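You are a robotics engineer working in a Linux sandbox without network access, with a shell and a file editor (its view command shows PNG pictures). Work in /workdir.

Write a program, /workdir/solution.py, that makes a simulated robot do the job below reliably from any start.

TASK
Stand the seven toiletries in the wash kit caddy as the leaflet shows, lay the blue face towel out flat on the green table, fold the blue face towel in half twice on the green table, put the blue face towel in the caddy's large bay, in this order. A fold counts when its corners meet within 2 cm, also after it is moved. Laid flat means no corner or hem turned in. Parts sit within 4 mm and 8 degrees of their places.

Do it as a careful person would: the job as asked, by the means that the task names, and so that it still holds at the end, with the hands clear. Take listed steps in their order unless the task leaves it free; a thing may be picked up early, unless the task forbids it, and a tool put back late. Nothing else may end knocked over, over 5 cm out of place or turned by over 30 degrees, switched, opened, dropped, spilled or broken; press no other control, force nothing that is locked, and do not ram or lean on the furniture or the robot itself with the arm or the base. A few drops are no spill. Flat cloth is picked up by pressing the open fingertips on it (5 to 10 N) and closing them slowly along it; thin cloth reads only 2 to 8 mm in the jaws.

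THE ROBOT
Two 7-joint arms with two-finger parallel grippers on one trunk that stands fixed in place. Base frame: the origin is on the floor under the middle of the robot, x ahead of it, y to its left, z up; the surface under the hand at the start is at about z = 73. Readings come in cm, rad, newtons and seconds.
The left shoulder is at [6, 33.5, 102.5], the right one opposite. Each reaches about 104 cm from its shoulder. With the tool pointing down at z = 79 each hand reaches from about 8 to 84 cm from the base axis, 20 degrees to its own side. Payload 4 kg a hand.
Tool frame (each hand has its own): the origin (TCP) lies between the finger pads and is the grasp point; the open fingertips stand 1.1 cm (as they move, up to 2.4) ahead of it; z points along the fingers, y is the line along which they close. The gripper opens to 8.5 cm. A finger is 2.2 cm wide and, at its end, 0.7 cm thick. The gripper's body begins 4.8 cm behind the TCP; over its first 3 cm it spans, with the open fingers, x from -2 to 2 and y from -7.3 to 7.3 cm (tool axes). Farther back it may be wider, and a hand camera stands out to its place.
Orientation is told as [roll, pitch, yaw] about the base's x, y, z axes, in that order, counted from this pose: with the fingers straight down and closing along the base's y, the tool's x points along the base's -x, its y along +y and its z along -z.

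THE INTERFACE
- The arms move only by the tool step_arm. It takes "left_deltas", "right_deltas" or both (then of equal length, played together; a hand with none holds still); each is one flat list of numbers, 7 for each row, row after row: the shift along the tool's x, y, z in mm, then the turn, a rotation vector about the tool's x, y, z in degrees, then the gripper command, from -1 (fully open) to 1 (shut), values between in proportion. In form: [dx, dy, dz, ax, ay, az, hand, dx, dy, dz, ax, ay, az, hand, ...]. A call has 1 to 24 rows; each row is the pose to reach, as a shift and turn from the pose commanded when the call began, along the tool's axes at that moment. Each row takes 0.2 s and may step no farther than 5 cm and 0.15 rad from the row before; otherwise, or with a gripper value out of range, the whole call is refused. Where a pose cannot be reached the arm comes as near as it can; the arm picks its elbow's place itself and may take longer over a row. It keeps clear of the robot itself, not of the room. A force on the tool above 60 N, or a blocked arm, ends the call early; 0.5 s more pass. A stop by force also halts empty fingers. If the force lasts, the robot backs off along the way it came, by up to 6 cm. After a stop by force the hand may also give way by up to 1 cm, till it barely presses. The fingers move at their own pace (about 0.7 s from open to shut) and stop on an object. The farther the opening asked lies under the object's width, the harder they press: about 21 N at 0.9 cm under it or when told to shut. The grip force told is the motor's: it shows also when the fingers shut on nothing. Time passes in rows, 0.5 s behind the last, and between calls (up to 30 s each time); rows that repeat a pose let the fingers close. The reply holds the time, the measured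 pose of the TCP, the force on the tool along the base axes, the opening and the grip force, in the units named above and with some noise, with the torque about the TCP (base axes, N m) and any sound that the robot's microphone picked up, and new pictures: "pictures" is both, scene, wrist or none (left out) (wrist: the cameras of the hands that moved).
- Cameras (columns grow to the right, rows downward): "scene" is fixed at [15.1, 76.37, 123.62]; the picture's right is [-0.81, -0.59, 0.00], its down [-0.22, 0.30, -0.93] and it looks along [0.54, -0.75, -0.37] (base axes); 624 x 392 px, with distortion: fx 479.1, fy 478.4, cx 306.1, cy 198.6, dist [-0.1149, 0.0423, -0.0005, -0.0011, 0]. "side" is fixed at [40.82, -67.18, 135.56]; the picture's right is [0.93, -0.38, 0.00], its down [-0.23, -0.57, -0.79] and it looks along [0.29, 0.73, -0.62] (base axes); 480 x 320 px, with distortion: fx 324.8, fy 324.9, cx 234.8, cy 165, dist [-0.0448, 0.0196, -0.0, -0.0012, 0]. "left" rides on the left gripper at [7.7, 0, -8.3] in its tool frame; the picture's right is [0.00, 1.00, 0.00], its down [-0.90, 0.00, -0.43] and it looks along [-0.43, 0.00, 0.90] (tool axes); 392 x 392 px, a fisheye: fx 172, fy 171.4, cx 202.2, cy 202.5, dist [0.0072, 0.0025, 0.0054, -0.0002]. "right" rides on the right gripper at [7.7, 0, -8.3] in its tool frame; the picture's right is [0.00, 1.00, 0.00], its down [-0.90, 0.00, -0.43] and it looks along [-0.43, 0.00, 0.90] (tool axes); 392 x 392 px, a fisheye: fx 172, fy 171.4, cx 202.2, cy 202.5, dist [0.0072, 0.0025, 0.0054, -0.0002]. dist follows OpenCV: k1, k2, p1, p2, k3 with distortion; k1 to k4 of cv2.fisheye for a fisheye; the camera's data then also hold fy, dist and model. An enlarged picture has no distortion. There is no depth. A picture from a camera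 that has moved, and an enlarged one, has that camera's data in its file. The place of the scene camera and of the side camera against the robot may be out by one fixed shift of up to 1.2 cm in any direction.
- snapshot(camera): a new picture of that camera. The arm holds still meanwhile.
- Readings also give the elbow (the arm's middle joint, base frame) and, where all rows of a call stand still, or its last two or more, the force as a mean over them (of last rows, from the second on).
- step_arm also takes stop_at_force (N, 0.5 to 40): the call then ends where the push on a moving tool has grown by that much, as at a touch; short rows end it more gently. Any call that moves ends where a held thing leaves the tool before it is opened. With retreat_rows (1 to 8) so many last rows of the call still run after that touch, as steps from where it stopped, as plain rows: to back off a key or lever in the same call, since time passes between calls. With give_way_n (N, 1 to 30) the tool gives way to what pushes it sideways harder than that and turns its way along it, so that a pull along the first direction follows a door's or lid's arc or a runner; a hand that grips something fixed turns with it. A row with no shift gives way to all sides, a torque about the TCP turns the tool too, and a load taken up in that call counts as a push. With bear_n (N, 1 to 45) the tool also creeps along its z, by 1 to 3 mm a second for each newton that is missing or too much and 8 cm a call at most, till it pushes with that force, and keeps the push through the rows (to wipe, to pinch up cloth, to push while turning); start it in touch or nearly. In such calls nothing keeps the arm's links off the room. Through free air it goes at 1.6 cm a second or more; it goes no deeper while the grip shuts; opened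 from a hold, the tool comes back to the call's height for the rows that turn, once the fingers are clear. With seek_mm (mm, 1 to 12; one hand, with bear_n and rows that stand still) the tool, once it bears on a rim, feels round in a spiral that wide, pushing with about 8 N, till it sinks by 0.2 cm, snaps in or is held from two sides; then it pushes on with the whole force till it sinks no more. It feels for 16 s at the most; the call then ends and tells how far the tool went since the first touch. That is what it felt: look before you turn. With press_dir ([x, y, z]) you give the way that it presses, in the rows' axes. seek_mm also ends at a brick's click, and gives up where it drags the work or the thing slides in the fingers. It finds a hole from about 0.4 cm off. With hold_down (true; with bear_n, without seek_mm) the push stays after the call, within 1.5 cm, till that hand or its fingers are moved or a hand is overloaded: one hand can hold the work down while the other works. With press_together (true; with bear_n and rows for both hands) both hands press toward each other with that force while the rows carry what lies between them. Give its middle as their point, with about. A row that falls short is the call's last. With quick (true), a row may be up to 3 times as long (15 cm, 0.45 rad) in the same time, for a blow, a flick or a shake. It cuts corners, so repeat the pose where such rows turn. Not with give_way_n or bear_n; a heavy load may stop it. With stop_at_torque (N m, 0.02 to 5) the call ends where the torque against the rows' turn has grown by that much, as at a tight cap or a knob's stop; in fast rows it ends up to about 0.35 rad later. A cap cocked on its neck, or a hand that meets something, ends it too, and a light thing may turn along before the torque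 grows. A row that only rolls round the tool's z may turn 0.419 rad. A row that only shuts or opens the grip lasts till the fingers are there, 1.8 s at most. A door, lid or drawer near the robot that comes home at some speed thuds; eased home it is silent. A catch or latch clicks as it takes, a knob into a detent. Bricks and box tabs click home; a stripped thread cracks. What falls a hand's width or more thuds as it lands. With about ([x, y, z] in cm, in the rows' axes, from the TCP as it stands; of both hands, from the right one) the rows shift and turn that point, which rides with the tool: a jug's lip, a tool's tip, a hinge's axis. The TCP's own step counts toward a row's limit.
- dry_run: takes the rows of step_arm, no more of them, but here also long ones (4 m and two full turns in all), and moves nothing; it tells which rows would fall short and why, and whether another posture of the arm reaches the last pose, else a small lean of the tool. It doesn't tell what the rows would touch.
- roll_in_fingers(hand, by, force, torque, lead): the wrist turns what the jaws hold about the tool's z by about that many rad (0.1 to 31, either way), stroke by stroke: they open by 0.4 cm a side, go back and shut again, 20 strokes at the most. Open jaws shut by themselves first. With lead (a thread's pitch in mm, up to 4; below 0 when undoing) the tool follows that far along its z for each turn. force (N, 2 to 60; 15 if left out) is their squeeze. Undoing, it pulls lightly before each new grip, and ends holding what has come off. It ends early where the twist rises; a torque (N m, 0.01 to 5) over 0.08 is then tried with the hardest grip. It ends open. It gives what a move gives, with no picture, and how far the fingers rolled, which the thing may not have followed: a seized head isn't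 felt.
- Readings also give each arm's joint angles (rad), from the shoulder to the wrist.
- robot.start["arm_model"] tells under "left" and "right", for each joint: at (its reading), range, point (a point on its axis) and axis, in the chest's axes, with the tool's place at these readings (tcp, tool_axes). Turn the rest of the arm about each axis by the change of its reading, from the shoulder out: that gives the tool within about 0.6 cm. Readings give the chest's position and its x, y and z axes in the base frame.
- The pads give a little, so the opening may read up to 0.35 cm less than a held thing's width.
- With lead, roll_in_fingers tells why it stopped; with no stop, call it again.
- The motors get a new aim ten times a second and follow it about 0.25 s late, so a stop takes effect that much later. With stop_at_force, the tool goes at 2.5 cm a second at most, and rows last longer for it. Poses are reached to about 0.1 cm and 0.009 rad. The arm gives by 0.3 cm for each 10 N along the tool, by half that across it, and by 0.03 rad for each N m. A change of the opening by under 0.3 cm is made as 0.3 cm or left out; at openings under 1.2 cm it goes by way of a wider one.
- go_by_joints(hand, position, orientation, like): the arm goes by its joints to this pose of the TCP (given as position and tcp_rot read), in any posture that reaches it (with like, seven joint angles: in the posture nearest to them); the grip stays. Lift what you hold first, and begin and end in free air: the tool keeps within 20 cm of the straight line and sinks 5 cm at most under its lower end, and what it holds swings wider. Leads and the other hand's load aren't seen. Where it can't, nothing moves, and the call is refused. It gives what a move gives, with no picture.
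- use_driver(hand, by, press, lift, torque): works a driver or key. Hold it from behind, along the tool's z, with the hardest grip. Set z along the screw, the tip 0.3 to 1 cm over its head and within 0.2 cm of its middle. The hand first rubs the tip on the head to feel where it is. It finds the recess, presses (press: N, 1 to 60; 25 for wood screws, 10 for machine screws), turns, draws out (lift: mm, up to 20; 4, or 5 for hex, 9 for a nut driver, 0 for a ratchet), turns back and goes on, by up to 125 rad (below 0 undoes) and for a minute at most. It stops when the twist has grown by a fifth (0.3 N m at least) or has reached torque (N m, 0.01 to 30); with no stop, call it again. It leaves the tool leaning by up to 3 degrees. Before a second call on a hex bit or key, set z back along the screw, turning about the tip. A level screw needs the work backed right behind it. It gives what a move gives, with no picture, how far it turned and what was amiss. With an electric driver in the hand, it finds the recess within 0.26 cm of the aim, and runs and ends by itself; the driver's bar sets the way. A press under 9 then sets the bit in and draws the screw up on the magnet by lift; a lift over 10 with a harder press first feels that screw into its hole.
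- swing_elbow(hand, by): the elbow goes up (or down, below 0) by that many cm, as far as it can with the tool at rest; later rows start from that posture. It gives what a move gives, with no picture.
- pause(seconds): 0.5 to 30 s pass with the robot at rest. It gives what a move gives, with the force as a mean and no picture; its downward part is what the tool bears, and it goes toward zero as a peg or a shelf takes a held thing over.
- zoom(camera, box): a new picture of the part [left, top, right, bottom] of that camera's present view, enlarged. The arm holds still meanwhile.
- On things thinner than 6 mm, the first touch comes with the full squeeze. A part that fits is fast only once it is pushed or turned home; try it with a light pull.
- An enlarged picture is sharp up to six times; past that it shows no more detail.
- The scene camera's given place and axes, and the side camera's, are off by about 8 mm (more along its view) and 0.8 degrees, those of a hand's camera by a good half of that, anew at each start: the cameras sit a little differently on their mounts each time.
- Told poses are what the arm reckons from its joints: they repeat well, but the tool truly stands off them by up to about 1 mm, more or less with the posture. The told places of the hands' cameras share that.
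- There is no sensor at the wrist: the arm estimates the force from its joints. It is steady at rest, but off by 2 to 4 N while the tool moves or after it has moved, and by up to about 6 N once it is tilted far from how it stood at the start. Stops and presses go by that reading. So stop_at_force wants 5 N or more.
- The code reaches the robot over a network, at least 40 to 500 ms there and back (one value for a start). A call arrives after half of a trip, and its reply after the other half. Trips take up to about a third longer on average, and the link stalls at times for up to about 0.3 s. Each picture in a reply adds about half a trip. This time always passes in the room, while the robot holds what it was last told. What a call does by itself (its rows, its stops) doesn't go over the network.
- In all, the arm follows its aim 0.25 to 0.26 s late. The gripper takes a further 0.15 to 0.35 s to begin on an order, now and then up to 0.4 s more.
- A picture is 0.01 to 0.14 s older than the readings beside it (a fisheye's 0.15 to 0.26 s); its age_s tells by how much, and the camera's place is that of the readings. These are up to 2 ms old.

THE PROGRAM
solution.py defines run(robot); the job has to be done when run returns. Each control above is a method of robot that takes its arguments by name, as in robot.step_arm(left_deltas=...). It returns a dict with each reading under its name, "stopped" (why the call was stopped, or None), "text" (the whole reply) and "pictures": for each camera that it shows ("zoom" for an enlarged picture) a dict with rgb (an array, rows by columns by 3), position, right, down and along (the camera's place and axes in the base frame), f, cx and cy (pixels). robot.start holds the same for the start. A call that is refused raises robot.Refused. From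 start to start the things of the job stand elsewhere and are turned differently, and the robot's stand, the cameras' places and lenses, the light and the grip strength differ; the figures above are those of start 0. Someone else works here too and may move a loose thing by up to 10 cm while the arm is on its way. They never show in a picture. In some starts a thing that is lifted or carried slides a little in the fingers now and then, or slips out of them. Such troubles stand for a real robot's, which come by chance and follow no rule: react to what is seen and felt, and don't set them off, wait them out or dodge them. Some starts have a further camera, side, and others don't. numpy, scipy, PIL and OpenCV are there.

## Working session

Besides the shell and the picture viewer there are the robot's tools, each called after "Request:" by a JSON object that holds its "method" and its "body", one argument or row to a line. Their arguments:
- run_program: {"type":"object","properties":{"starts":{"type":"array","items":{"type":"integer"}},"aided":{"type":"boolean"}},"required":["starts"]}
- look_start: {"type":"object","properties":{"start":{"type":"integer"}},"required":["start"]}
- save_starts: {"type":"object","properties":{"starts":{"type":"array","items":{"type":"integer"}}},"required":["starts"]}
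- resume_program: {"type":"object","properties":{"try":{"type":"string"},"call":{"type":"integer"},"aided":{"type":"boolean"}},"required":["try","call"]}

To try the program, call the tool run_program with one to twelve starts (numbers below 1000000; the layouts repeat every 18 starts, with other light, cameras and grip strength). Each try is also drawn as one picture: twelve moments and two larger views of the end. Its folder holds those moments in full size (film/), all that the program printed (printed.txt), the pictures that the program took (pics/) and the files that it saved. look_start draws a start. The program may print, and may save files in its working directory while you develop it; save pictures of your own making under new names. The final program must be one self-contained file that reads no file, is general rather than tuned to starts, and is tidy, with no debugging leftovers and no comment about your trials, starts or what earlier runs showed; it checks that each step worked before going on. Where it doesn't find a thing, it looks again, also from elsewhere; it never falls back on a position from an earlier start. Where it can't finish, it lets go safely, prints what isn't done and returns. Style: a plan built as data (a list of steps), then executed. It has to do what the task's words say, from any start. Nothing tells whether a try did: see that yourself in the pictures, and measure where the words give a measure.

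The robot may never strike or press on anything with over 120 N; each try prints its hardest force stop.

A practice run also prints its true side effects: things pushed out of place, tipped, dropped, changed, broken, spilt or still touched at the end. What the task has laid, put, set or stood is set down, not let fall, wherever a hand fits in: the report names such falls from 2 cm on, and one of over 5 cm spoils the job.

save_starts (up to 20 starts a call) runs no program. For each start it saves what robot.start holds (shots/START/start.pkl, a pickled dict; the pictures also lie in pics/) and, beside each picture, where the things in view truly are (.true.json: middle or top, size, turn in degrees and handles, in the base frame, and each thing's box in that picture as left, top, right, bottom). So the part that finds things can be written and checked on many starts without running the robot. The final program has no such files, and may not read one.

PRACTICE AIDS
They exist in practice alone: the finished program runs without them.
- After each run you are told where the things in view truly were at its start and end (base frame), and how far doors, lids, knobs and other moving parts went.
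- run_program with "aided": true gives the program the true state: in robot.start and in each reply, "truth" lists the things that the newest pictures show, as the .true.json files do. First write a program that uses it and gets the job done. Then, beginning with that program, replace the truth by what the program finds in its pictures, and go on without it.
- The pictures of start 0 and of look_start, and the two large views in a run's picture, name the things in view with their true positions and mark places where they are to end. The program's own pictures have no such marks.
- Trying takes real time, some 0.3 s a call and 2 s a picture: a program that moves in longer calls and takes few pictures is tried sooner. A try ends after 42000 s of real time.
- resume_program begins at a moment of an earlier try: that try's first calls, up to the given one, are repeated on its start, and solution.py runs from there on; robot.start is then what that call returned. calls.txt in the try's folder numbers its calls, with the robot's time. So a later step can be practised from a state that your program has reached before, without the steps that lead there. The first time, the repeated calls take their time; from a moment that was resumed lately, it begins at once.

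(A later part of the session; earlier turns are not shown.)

```bash
cd /workdir && cat dev/p4_toiletries.py; cat dev/ts.py dev/tv.py dev/lg.sh dev/off.py dev/pk.py dev/pv.py; dev/mk.sh dev/p[1-5]_*.py dev/e6.py dev/dbg.py; python3 -m pyflakes solution.py 2>&1 | head
```

```text
# ---------------------------------------------------------------- looking round

PARKED = make_pose((35.0, 52.0), 103.0, 0.9)


class Job:
    """The robot and what it knows of the things."""

    def __init__(self, robot):
        self.body = Body(robot)
        self.left, self.right = (self.body.arms[hand] for hand in HANDS)
        self.toiletries = leaflet()
        self.caddy = Caddy(self.toiletries)
        self.palettes = {hand: Palette() for hand in HANDS}
        self.towel = self.work_place = None

    def rise(self, hand, z):
        arm = self.body.arms[hand]
        if arm.pose[2] < z - 0.5:
            self.body.move({hand: arm.in_reach(make_pose(arm.pose, z, arm.pose[5]))}, within=2.0)

    def go(self, hand, pose, near=None, opening=None):
        """Takes an empty hand to a pose high over the table."""
        arm = self.body.arms[hand]
        pose = arm.in_reach(arm.unwound(pose, near))
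        self.rise(hand, min(pose[2], TABLE + 20))
        if abs(pose[5] - arm.pose[5]) > 1.7:
            self.rise(hand, TABLE + 22)
            self.body.swing(hand, arm.in_reach(make_pose(pose, max(pose[2], TABLE + 22), pose[5])))
        self.body.move({hand: pose}, opening)

    def park(self, hand):
        arm = self.body.arms[hand]
        self.rise(hand, PARKED[2] - 6)
        self.body.swing(hand, arm.unwound(PARKED * [1, arm.side, 1, 1, 1, arm.side], near=0.0))

    def others(self, thing=None):
        return [other.hull() for other in self.toiletries if other is not thing and other.foot is not None]

    def view_from(self, place, yaw, points, hand="right"):
        self.go(hand, self.body.camera_over(hand, place, yaw))
        return self.body.look(hand, points)


def calibrate(job, hand, eyes):
    """Fits the caddy and the true mount of a hand's camera to several views; tells whether they fit."""
    caddy, body = job.caddy, job.body
    deck = caddy.laid(caddy.edges())[:, 0]
    views = [job.view_from(deck.mean(0) + offset, yaw, np.vstack([deck + 2 * UP, deck - 2 * UP]), hand)
             for offset, yaw in eyes]
    caddy_spread = (9, 9, 1) if hand == "right" else (0.01, 0.01, 0.0003)
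    values, share = fit_outlines(
        lambda p: [(View(view.picture, p[3:]), caddy.laid(caddy.edges(), p[:3])) for view in views],
        np.r_[caddy.place, np.zeros(6)], (1.2, 0.8, 0.6, 0.4, 0.25, 0.15),
        spread=(*caddy_spread, 0.5, 0.5, 0.5, 0.01, 0.01, 0.01))
    log('calib',hand,values[:6],np.degrees(values[6:]),share)  #DBG
    if share < 0.6:
        return False
    caddy.place, body.camera_error[hand] = values[:3], values[3:]
    chart = Chart(caddy.place[:2] - 25, caddy.place[:2] + 25, 0.5)
    colours, seen = chart.paint(views[0], TABLE)
    beside = seen & caddy.covers(chart.xy, 6.0) & ~caddy.covers(chart.xy, 2.5)
    greenish = beside & (colours[..., 1] > 1.1 * colours[..., 0]) & (colours[..., 1] > 0.95 * colours[..., 2])
    job.palettes[hand] = Palette(np.median(colours[greenish], 0))
    return True


def find_caddy(job):
    """Finds the caddy with the right hand's camera."""
    eyes = [((-7, 16, 40), -1.2), ((-7, -14, 40), -1.2), ((0, 0, 21), -1.2), ((0, 0, 30), -2.8), ((0, 0, 21), -4.4)]
    for place in ((50, -22, 116), (44, -42, 114), (48, 4, 114), (36, -16, 118)):
        view = job.view_from(place, -1.0, block([place[0] + 8, place[1], TABLE], [28, 28, 0]))
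        job.caddy.place, score = spot_caddy(job.caddy, view)
        log('spot',job.caddy.place,score)  #DBG
        if score > 0.3 and calibrate(job, "right", eyes):
            return
    raise Trouble("the caddy was not found")


def match_cameras(job):
    """Brings the left hand's camera into line with the right one."""
    job.park("right")
    calibrate(job, "left", [((0, 20, 36), 3.1), ((0, 8, 32), 4.2), ((0, 12, 22), 3.1), ((0, 6, 28), 1.9)])
    job.park("left")


def follow_caddy(job, view):
    """Refits the caddy in a view of the right hand; tells whether it was there."""
    caddy, arm = job.caddy, job.right
    gripper = [block([0, 0, -low - 2], [front, half, 2]) @ arm.axes.T + arm.pose[:3]
               for _, front, half, low in gripper_parts(arm.opening)[:3]]
    edges = caddy.edges()
    points = caddy.laid(edges)[:, 0]
    edges = edges[view.shows(view.project(points), 8) & ~view.hides(job.others() + gripper, points)]
    if len(edges) < 6:
        return False
    place, share = fit_outlines(lambda p: [(view, caddy.laid(edges, p))], caddy.place, (0.3, 0.15),
                                spread=(0.1, 0.1, 0.002))
    log('caddy',place-caddy.place,round(share,2),len(edges))  #DBG
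    if share > 0.45:
        caddy.place = place
    return share > 0.45


def survey(job, shift=(0.0, 0.0)):
    """Views of the table round the caddy from three places."""
    views = []
    for offset in ((-14, -14), (-19, 4), (-17, 24)):
        place = job.caddy.place[:2] + offset + shift
        place[0] = np.clip(place[0], 36, 54)
        views.append(job.view_from([*place, TABLE + 41], -1.57, block([place[0] + 4, place[1], RIM], [27, 23, 0])))
    return views


def find_toiletries(job, shift=(0.0, 0.0)):
    """Notes the likely places of all toiletries that are not stowed."""
    views = survey(job, shift)
    chart = Chart(job.caddy.place[:2] - [46, 34], job.caddy.place[:2] + [22, 54], 0.25)
    free = ~job.caddy.covers(chart.xy, 0.5)
    for thing in sorted(job.toiletries, key=lambda thing: thing.colour == "white"):
        if not thing.stowed:
            scores = standing_scores(thing, views, chart, job.palettes["right"]) * free
            peaks = list(chart.peaks(scores, 3, 4.5))
            log('peaks',thing.name,np.array([[*p,s] for p,s in peaks]).ravel())  #DBG
            thing.likely = [xy for xy, score in peaks if score > max(0.05, 0.3 * peaks[0][1])]
            thing.foot = None
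            if thing.likely:
                thing.stand(thing.likely[0])
                free &= np.linalg.norm(chart.xy - thing.likely[0], axis=2) > 2.4


# ---------------------------------------------------------------- standing the toiletries in the caddy

def look_down_on(job, thing, xy, yaw, z=TABLE):
    """Measures a standing thing from straight above; tells whether it is there."""
    eye = [*xy, max(z + thing.height + 17, TABLE + 26)]
    view = job.view_from(eye, yaw, block([*xy, z + thing.height], [4.5, 4.5, 0.5]))
    found = fit_standing(thing, view, job.palettes["right"], xy, z)
    if found is not None:
        thing.stand(found[:2], found[2], z)
    return found is not None


def locate(job, thing):
    for shift in (None, (0, 0), (7, 9), (-6, -9)):
        if shift is not None:
            find_toiletries(job, shift)
        if any(look_down_on(job, thing, xy, job.right.pose[5]) for xy in thing.likely):
            thing.likely = [thing.foot[:2]]
            return
    raise Trouble(f"the {thing.name} was not found")


def gripper_parts(opening):
    """Fingers, knuckles, body and camera: from and to along the tool's x, half width, lowest point."""
    return [(-1.1, 1.1, opening / 2 + 1.3, -2.4), (-1.7, 1.7, opening / 2 + 3.3, 1.7),
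            (-2.0, 2.0, max(7.0, opening / 2 + 4.0), 3.5), (2.0, 10.5, 3.0, 6.5)]


def room_for(poses, parts, bodies):
    """The least gap between the parts, at any of the poses or above them, and the bodies."""
    points, gap = np.vstack([np.zeros((1, 3)), *bodies]), 9.0
    for pose in poses:
        x, y, z = ((points - pose[:3]) @ axes_of(pose)).T
        for back, front, half, low in parts:
            beyond = np.maximum([np.maximum(back - x, x - front), np.abs(y) - half, low + z], 0)
            gap = min(gap, np.sqrt((beyond ** 2).sum(0).min()))
    return gap


def plan_grip(job, thing):
    """The grip with the most room at both ends: its pose, the width held, and the yaw at the socket."""
    arm, caddy, others = job.right, job.caddy, job.others(thing)
    own_yaw = angle_of(thing.axes[:, 0])
    if thing.round:
        ways = [(yaw, thing.size[0], -1.5 * np.pi, 0.0) for yaw in np.arange(-np.pi, np.pi, 0.13)]
    else:
        ways = [(own_yaw + np.pi * k + turn, thing.size[side], end, 0.35 * side)
                for k in (0, 1) for side, turn, end in ((0, np.pi / 2, 0.0), (1, 0.0, -1.5 * np.pi))]
    grips = []
    for yaw, width, end_yaw, cost in ways:
        end_yaw += caddy.place[2]
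        for depth in (2.7, 2.0) if thing.round else (2.7, 1.7, 0.7, -0.2):
            pose = arm.unwound(make_pose(thing.foot, thing.foot[2] + thing.height - depth, yaw), end_yaw, slack=0.0)
            pose = arm.in_reach(pose, level=True)
            lean = turned([0, 0, end_yaw - pose[5]])[:2, :2] @ pose[3:5]
            end = make_pose(caddy.at(thing.socket), FLOOR + thing.height - depth, end_yaw, lean)
            room = min(room_for([pose], gripper_parts(width + 1.0), others),
                       1.5 * room_for([end], gripper_parts(width + 0.7), others))
            in_sight = room_for([pose], [(2.0, 6.0, 0.5, -1.0)], others) > 0.5
            merit = (min(room, 0.9) + 0.1 * min(room, 2) + 0.1 * depth + 0.15 * in_sight - cost
                     - 0.07 * abs(pose[5] - end_yaw) - 2 * np.linalg.norm(lean))
            if room > 0.1 and arm.stretch(pose) == 0:
                grips.append((merit, pose, width, end_yaw))
    if not grips:
        raise Trouble(f"there is no room to take the {thing.name}")
    log('grip',thing.name,max(grips, key=lambda grip: grip[0]))  #DBG
    return max(grips, key=lambda grip: grip[0])[1:]


def settle(job, pose, within=0.04):
    """Nudges the right hand till a point 5 cm beyond its fingers is at its place."""
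    arm = job.right
    for _ in range(4):
        miss = arm.pose[:3] + 5 * arm.axes[:, 2] - pose[:3] - 5 * axes_of(pose)[:, 2]
        if np.linalg.norm(miss[:2]) < within and job.body.miss("right", pose) < 0.25:
            break
        job.body.follow({"right": pose}, rows=2)


def pick(job, thing):
    """Grips a standing toiletry; returns the hold and the yaw for its socket."""
    body, arm = job.body, job.right
    pose, width, end_yaw = plan_grip(job, thing)
    if abs(pose[5] - arm.pose[5]) > 0.7:
        job.go("right", body.camera_over("right", [*thing.foot[:2], body.camera("right").place[2]], pose[5]), pose[5])
        if not look_down_on(job, thing, thing.foot[:2], pose[5], thing.foot[2]):
            raise Trouble(f"the {thing.name} has moved")
        pose, width, end_yaw = plan_grip(job, thing)
    hover = raised(pose, thing.foot[2] + thing.height + 3.2 - pose[2])
    body.move({"right": [arm.in_reach(raised(hover, 4.0)), arm.in_reach(hover)]}, width + 1.0)
    view = body.look("right", block(thing.foot + UP * (thing.height - 1), [3.2, 3.2, 2.0]))
    if not still_stands(thing, view, job.palettes["right"]):
        raise Trouble(f"the {thing.name} has moved")
    body.follow({"right": pose}, step=0.5, stop_at_force=10)
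    if body.miss("right", pose) > 0.6:
        raise Trouble(f"the fingers did not get round the {thing.name}")
    settle(job, pose, 0.06)
    body.grip(["right"], width - 0.6, rows=3)
    if not width - 0.4 < arm.opening < width + 0.3:
        raise Trouble(f"the {thing.name} is not in the fingers")
    return Hold(job, thing, width), end_yaw


class Hold:
    """A toiletry in the right hand: its foot and axes in the tool's axes, and the print on its face."""

    def __init__(self, job, thing, width):
        self.job, self.arm, self.thing, self.width = job, job.right, thing, width
        self.taken_from, self.pattern = thing.foot, None
        view = self.picture()
        if self.in_sight(view):
            thing.foot = fit_gripped(thing, view)
        self.foot, self.axes = (thing.foot - self.arm.pose[:3]) @ self.arm.axes, self.arm.axes.T @ thing.axes
        self.face = (self.face_in(view) - self.arm.pose[:3]) @ self.arm.axes
        log('gripped',self.foot,self.in_sight(view))  #DBG
        self.check(view)

    def picture(self, also=()):
        thing = self.thing
        return self.job.body.look("right", [*(thing.hull() + (thing.hull() - thing.hull().mean(0)) * 0.25), *also])

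    def face_in(self, view):
        thing = self.thing
        return thing.face((view.place - thing.foot) @ thing.axes) @ thing.axes.T + thing.foot

    def in_sight(self, view):
        nearer = [hull for hull in self.job.others(self.thing) if (hull.mean(0) - self.thing.foot) @ self.arm.axes[:, 0] > 1]
        return view.hides(nearer, self.face_in(view)).mean() < 0.15

    def carry_along(self):
        """Brings the thing's noted place up to date with the hand's."""
        self.thing.foot, self.thing.axes = self.arm.pose[:3] + self.arm.axes @ self.foot, self.arm.axes @ self.axes
        if self.arm.opening < self.width - 0.4:
            raise Trouble(f"the {self.thing.name} slipped out of the fingers")
        return self.thing.foot

    def check(self, view):
        """Notes how far the thing has slid along the pads since its print was first seen."""
        def slid(points, slides):
            turns = turned(np.multiply.outer(slides[..., 2], [0.0, 1.0, 0.0]))
            return points @ np.swapaxes(turns, -1, -2) + (slides[..., :2] @ np.eye(3)[[0, 2]])[..., None, :]

        def seen(points):
            return print_of(view, points @ self.arm.axes.T + self.arm.pose[:3])

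        if not self.in_sight(view):
            return
        if self.pattern is None:
            self.pattern = seen(self.face)
            return
        best = np.array([0.0, 1.3, 0.0])
        for steps, counts, skip in (((0.12, 0.1, 0.03), (9, 20, 5), 4), ((0.04, 0.04, 0.008), (4, 4, 4), 2),
                                    ((0.015, 0.015, 0.003), (3, 3, 3), 2)):
            slides, pattern = best + lattice(steps, counts), unit(self.pattern[::skip])
            scores = seen(slid(self.face[::skip], slides)) @ pattern
            best = slides[np.argmax(scores - np.abs(slides) @ [0.08, 0.05, 0.8])]
        log('slide',best*[1,1,57.3],round(scores.max(),2),round(seen(self.face[::skip]) @ pattern,2))  #DBG
        if scores.max() > max(0.5, seen(self.face[::skip]) @ pattern + 0.2):
            self.foot, self.face = slid(self.foot[None], best)[0], slid(self.face, best)
            self.axes = turned([0.0, best[2], 0.0]) @ self.axes
            self.carry_along()
            log('SLID',self.foot)  #DBG

    def pose_for(self, foot, yaw):
        """The tool's pose that stands the thing upright at a place, with the fingers closing as at this yaw."""
        up = self.axes[:, 2]
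        across = unit(np.array([0.0, 1.0, 0.0]) - up[1] * up)
        axes = turned([0.0, 0.0, yaw]) @ np.array([np.cross(across, up), across, up])
        return pose_of(foot - axes @ self.foot, axes, yaw)

    def move(self, poses, step=2.0):
        stopped = self.job.body.follow({"right": poses}, step=step)
        self.carry_along()
        if stopped or self.job.body.miss("right", np.atleast_2d(poses)[-1]) > 1.0:
            raise Trouble(stopped or f"the {self.thing.name} could not be carried")

    def lower(self, by, step, force):
        """Lowers the thing till it bears on something; returns the height of its foot."""
        self.job.body.follow({"right": raised(self.arm.pose, -by)}, step=step, stop_at_force=force)
        return self.carry_along()[2]

    def carry(self, xy, yaw):
        """Carries the thing, no higher than is needed, to stand above a place."""
        others = self.job.others(self.thing)
        radius = np.linalg.norm(self.thing.size[:2]) / 2 if not self.thing.round else self.width / 2
        half = min(radius, self.thing.size[:2].sum() / 2 - self.width / 2) + abs(self.foot[0])
        parts = gripper_parts(self.width) + [(-half, half, self.width / 2, -self.foot[2])]
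        here = self.carry_along()
        detours = sorted(((here[:2] + xy) / 2 + shift for shift in lattice((4.0, 4.0), (4, 4))),
                         key=lambda via: np.linalg.norm(via - here[:2]) + np.linalg.norm(via - xy))
        detours = [via for via in detours if (via > np.minimum(here[:2], xy) - 0.1).all() and via[0] < max(here[0], xy[0]) + 4]
        for z in TABLE + np.array([5.4, 8.6, 10.2, 12.0]):
            start, end = raised(self.arm.pose, max(z - here[2], 0.0)), self.pose_for(np.append(xy, z), yaw)
            need = 0.8 * min(1.2, room_for([start, end], parts, others))
            for via in detours[:25]:
                middle = np.append(via, (start + end)[2:] / 2)
                way = [*np.linspace(start, middle, 16), *np.linspace(middle, end, 16)]
                if all(room_for([pose], parts, others) > need for pose in way):
                    log('carry',z,via)  #DBG
                    return self.move([start, middle, end])
        raise Trouble(f"there is no way for the {self.thing.name}")

    def release(self):
        body, arm = self.job.body, self.arm
        body.grip(["right"], self.width + 0.7, rows=2)
        body.move({"right": arm.in_reach(raised(arm.pose, 6.5), level=True)}, step=1.5)


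def insert(job, hold, yaw):
    thing, caddy = hold.thing, job.caddy
    hold.carry(caddy.at(thing.socket)[:2], yaw)
    for gap in (3.0, 0.7):
        pose = hold.pose_for(caddy.at(thing.socket, RIM + gap), yaw)
        hold.move(pose, step=1.0)
        settle(job, pose, 0.1)
        view = hold.picture(block(caddy.at(thing.socket), [5.5, 5.5, 0]))
        hold.carry_along()
        hold.check(view)
        if not follow_caddy(job, view):
            raise Trouble("the caddy has moved")
    settle(job, hold.pose_for(caddy.at(thing.socket, RIM + 0.3), yaw), 0.03)
    if hold.lower(1.0, 0.15, 7) > RIM - 0.4:
        log('SEEK',thing.foot-caddy.at(thing.socket),job.right.force)  #DBG
        job.body.follow({"right": job.right.pose}, rows=4, bear_n=10, seek_mm=4)
    log('entered',hold.carry_along()-caddy.at(thing.socket),job.right.force)  #DBG
    if hold.lower(hold.carry_along()[2] - FLOOR + 0.1, 0.3, 9) > FLOOR + 0.9:
        raise Trouble(f"the {thing.name} did not go into its socket")
    hold.release()


def is_stowed(job, thing):
    socket = job.caddy.at(thing.socket)[:2]
    thing.stowed = (look_down_on(job, thing, socket, job.right.pose[5], FLOOR)
                    and np.linalg.norm(thing.foot[:2] - socket) < 0.4)
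    log('stowed',thing.name,thing.stowed)  #DBG
    return thing.stowed


def stand_in_caddy(job, thing):
    locate(job, thing)
    insert(job, *pick(job, thing))
    if not is_stowed(job, thing):
        raise Trouble(f"the {thing.name} does not stand in its socket")
# compact towel summary: ts.py runprefix
import sys,glob,re,numpy as np
def nums(s): return [float(x) for x in re.findall(r'-?\d+\.?\d*',s)]
def f(a): return ','.join(f'{x:.1f}' for x in a)
for r in sorted(glob.glob('/workdir/runs/'+sys.argv[1]+'*')):
    s=int(r.split('start')[1]); print(f'== {s} L{s%18}',end=' ')
    for l in open(r+'/log.txt'):
        l=l.strip()
        if l.startswith('ENDS'): n=nums(l); print(f'\n  ends{n[0]:.0f}{n[2]:.0f} e{max(n[1],n[3]):.1f}',end=' ')
        elif l.startswith('GRIPS'): print('g'+'/'.join(map(str,nums(l))),end=' ')
        elif l.startswith('span') and 'None' not in l: print(l[:10],end=' ')
        elif l.startswith('VARIANT'): print(l[8:].replace(' ','='),end=' ')
        elif l.startswith('TOWEL') and 'find_towel' not in l:
            m=re.search(r'c2 \[(.*?)\] d0 \[(.*?)\] d1 \[(.*?)\] d3 \[(.*?)\] top (\S+) open (\S+)',l); c2,d0,d1,d3=[np.array(nums(m[i])) for i in (1,2,3,4)]
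            h='hang' in l or ' p-' in l
            if h and '-h' not in sys.argv: continue
            P=np.array([d0,d1,0*d1,d3]); D=np.linalg.norm(P[:,None]-P[None],axis=2); H=np.linalg.norm(P[:,None,:2]-P[None,:,:2],axis=2)
            if 'fold_away' in l: print(('(' if h else '')+f'F1 L[{f(d0-d3)}] R[{f(d1)}] c3[{f(d3[:2])}]',end=') ' if h else '\n  ')
            elif h or 'fold_across' in l or 'put_in' in l or 'carry' in l: print(('('+l.split()[1] if h else 'F2' if 'across' in l else 'BAY' if 'bay' in l.split()[1] else 'CAR')+f' c2[{f(c2[:2])}] 0[{f(d0)}] 1[{f(d1)}] 3[{f(d3)}] max{H.max():.1f}/{D.max():.1f}',end=') ' if h else '\n  ')
            else: print(f'open{m[6]} top{m[5]} c2[{f(c2[:2])}] c3[{f(d3)}] c1[{f(d1[:2])}]',end=' ')
        elif l.startswith('rectangle'): n=nums(l); print(f'r{min(n[:6]):.1f}..{max(n[:6]):.1f}',end=' ')
        elif l.startswith('BAYPOS'): print('pos',f(nums(l)[4:6]),end=' ')
        elif l.startswith(('TROUBLE','NOT OK','Traceback')): print('!!'+l[:70],end=' ')
    print()
from off import *
import sys
# tv.py run start-list : top-down warps of all towel pictures
ims=[]
for r in sys.argv[1].split(','):
    for d in load(r):
        if 'watch_from' in d['by'] and d['cam']=='right' or 'put_in_bay' in d['by'] and 'still' not in d['by'] and 'peek' not in d['by'] and d['cam']=='right' and d['kind']=='zoom':
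            v=View(d['pic'],d['err'][d['cam']]); t=d['truth'].get('blue face towel')
            if t is None or t['lies_open']>float(sys.argv[4] if len(sys.argv)>4 else 9): continue
            c=np.array(t['own_corners']); m=np.array(t['centre'][:2] if 'centre' in t else c[:,:2].mean(0)); R=21 if t['lies_open']>.35 else 13
            ch=Chart(m-R,m+R,R/200); im=ch.paint(v,73.4)[0].astype(np.uint8).copy()
            for i,p in enumerate(c):
                q=((p[:2]-ch.low)/ch.cell)[::-1].astype(int); cv2.circle(im,tuple(map(int,q)),4,[(255,0,0),(255,255,0),(0,0,0),(255,0,255)][i],2)
            ims.append(label(im[::-1,::-1],f"{r[-3:]} #{d['n']}"))
tile(ims,int(sys.argv[2]),int(sys.argv[3]))
#!/bin/bash
# lg.sh run from to [width]: compact log
awk -v a=$2 -v b=$3 '/^#/{n=substr($1,2)+0} n>=a&&n<=b' runs/$1*/log.txt | sed -E 's/ q\[[^]]*\]//g; s/ +/ /g; s/\[ /[/g; s/np.float64//g; s/array//g; s/<stand_in_caddy//' | cut -c1-${4:-170}
from pk import *
import pickle,time,glob,os
src=''.join(open('/workdir/dev/'+f).read() for f in sorted(os.listdir('/workdir/dev')) if f[0]=='p' and f[1].isdigit())
exec(src)
LOGGED=[]
def log(*a): LOGGED.append(a)
import pickle,glob,cv2,numpy as np
np.set_printoptions(precision=2,suppress=True,linewidth=200)
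def load(run):
    out=[]
    with open(glob.glob(f'/workdir/runs/{run}')[0]+'/pics.pkl','rb') as f:
        while True:
            try: d=pickle.load(f)
            except EOFError: break
            d['pic']['rgb']=cv2.imdecode(np.frombuffer(d['pic']['rgb'],np.uint8),1)[...,::-1].copy(); out.append(d)
    return out
def tile(ims,cols,W=None,path='/workdir/dev/a.png'):
    ims=[np.clip(i,0,255).astype(np.uint8) for i in ims]; ims=[i if i.ndim==3 else np.dstack([i]*3) for i in ims]
    if W: ims=[cv2.resize(i,(W,int(i.shape[0]*W/i.shape[1])),interpolation=cv2.INTER_AREA) for i in ims]
    H=max(i.shape[0] for i in ims); W=max(i.shape[1] for i in ims); o=np.zeros((-(-len(ims)//cols)*H,cols*W,3),np.uint8)
    for k,i in enumerate(ims): o[k//cols*H:k//cols*H+i.shape[0],k%cols*W:k%cols*W+i.shape[1]]=i
    cv2.imwrite(path,o[...,::-1])
def label(im,t):
    im=np.ascontiguousarray(np.clip(im,0,255).astype(np.uint8)); cv2.putText(im,str(t),(3,14),0,.5,(255,255,0),1); return im
from pk import *
import sys
# pv.py run pattern cols width [from to]: own pictures whose caller matches
ims=[]
for r in sys.argv[1].split(','):
  for d in load(r):
    if any(p in d['by'] for p in sys.argv[2].split(',')) and d['kind']=='zoom' and (len(sys.argv)<6 or int(sys.argv[5])<=d['n']<=int(sys.argv[6])):
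        im=d['pic']['rgb']; W=int(sys.argv[4]); h,w=im.shape[:2]
        im=cv2.resize(im,(W,int(h*W/w)),interpolation=cv2.INTER_AREA)[:int(W*.85)]
        ims.append(label(im,f"{r[-3:]} #{d['n']} {d['by'][5:22]}"))
tile(ims,int(sys.argv[3])); print(len(ims))
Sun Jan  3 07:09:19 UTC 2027
python3.13: No module named pyflakes
```

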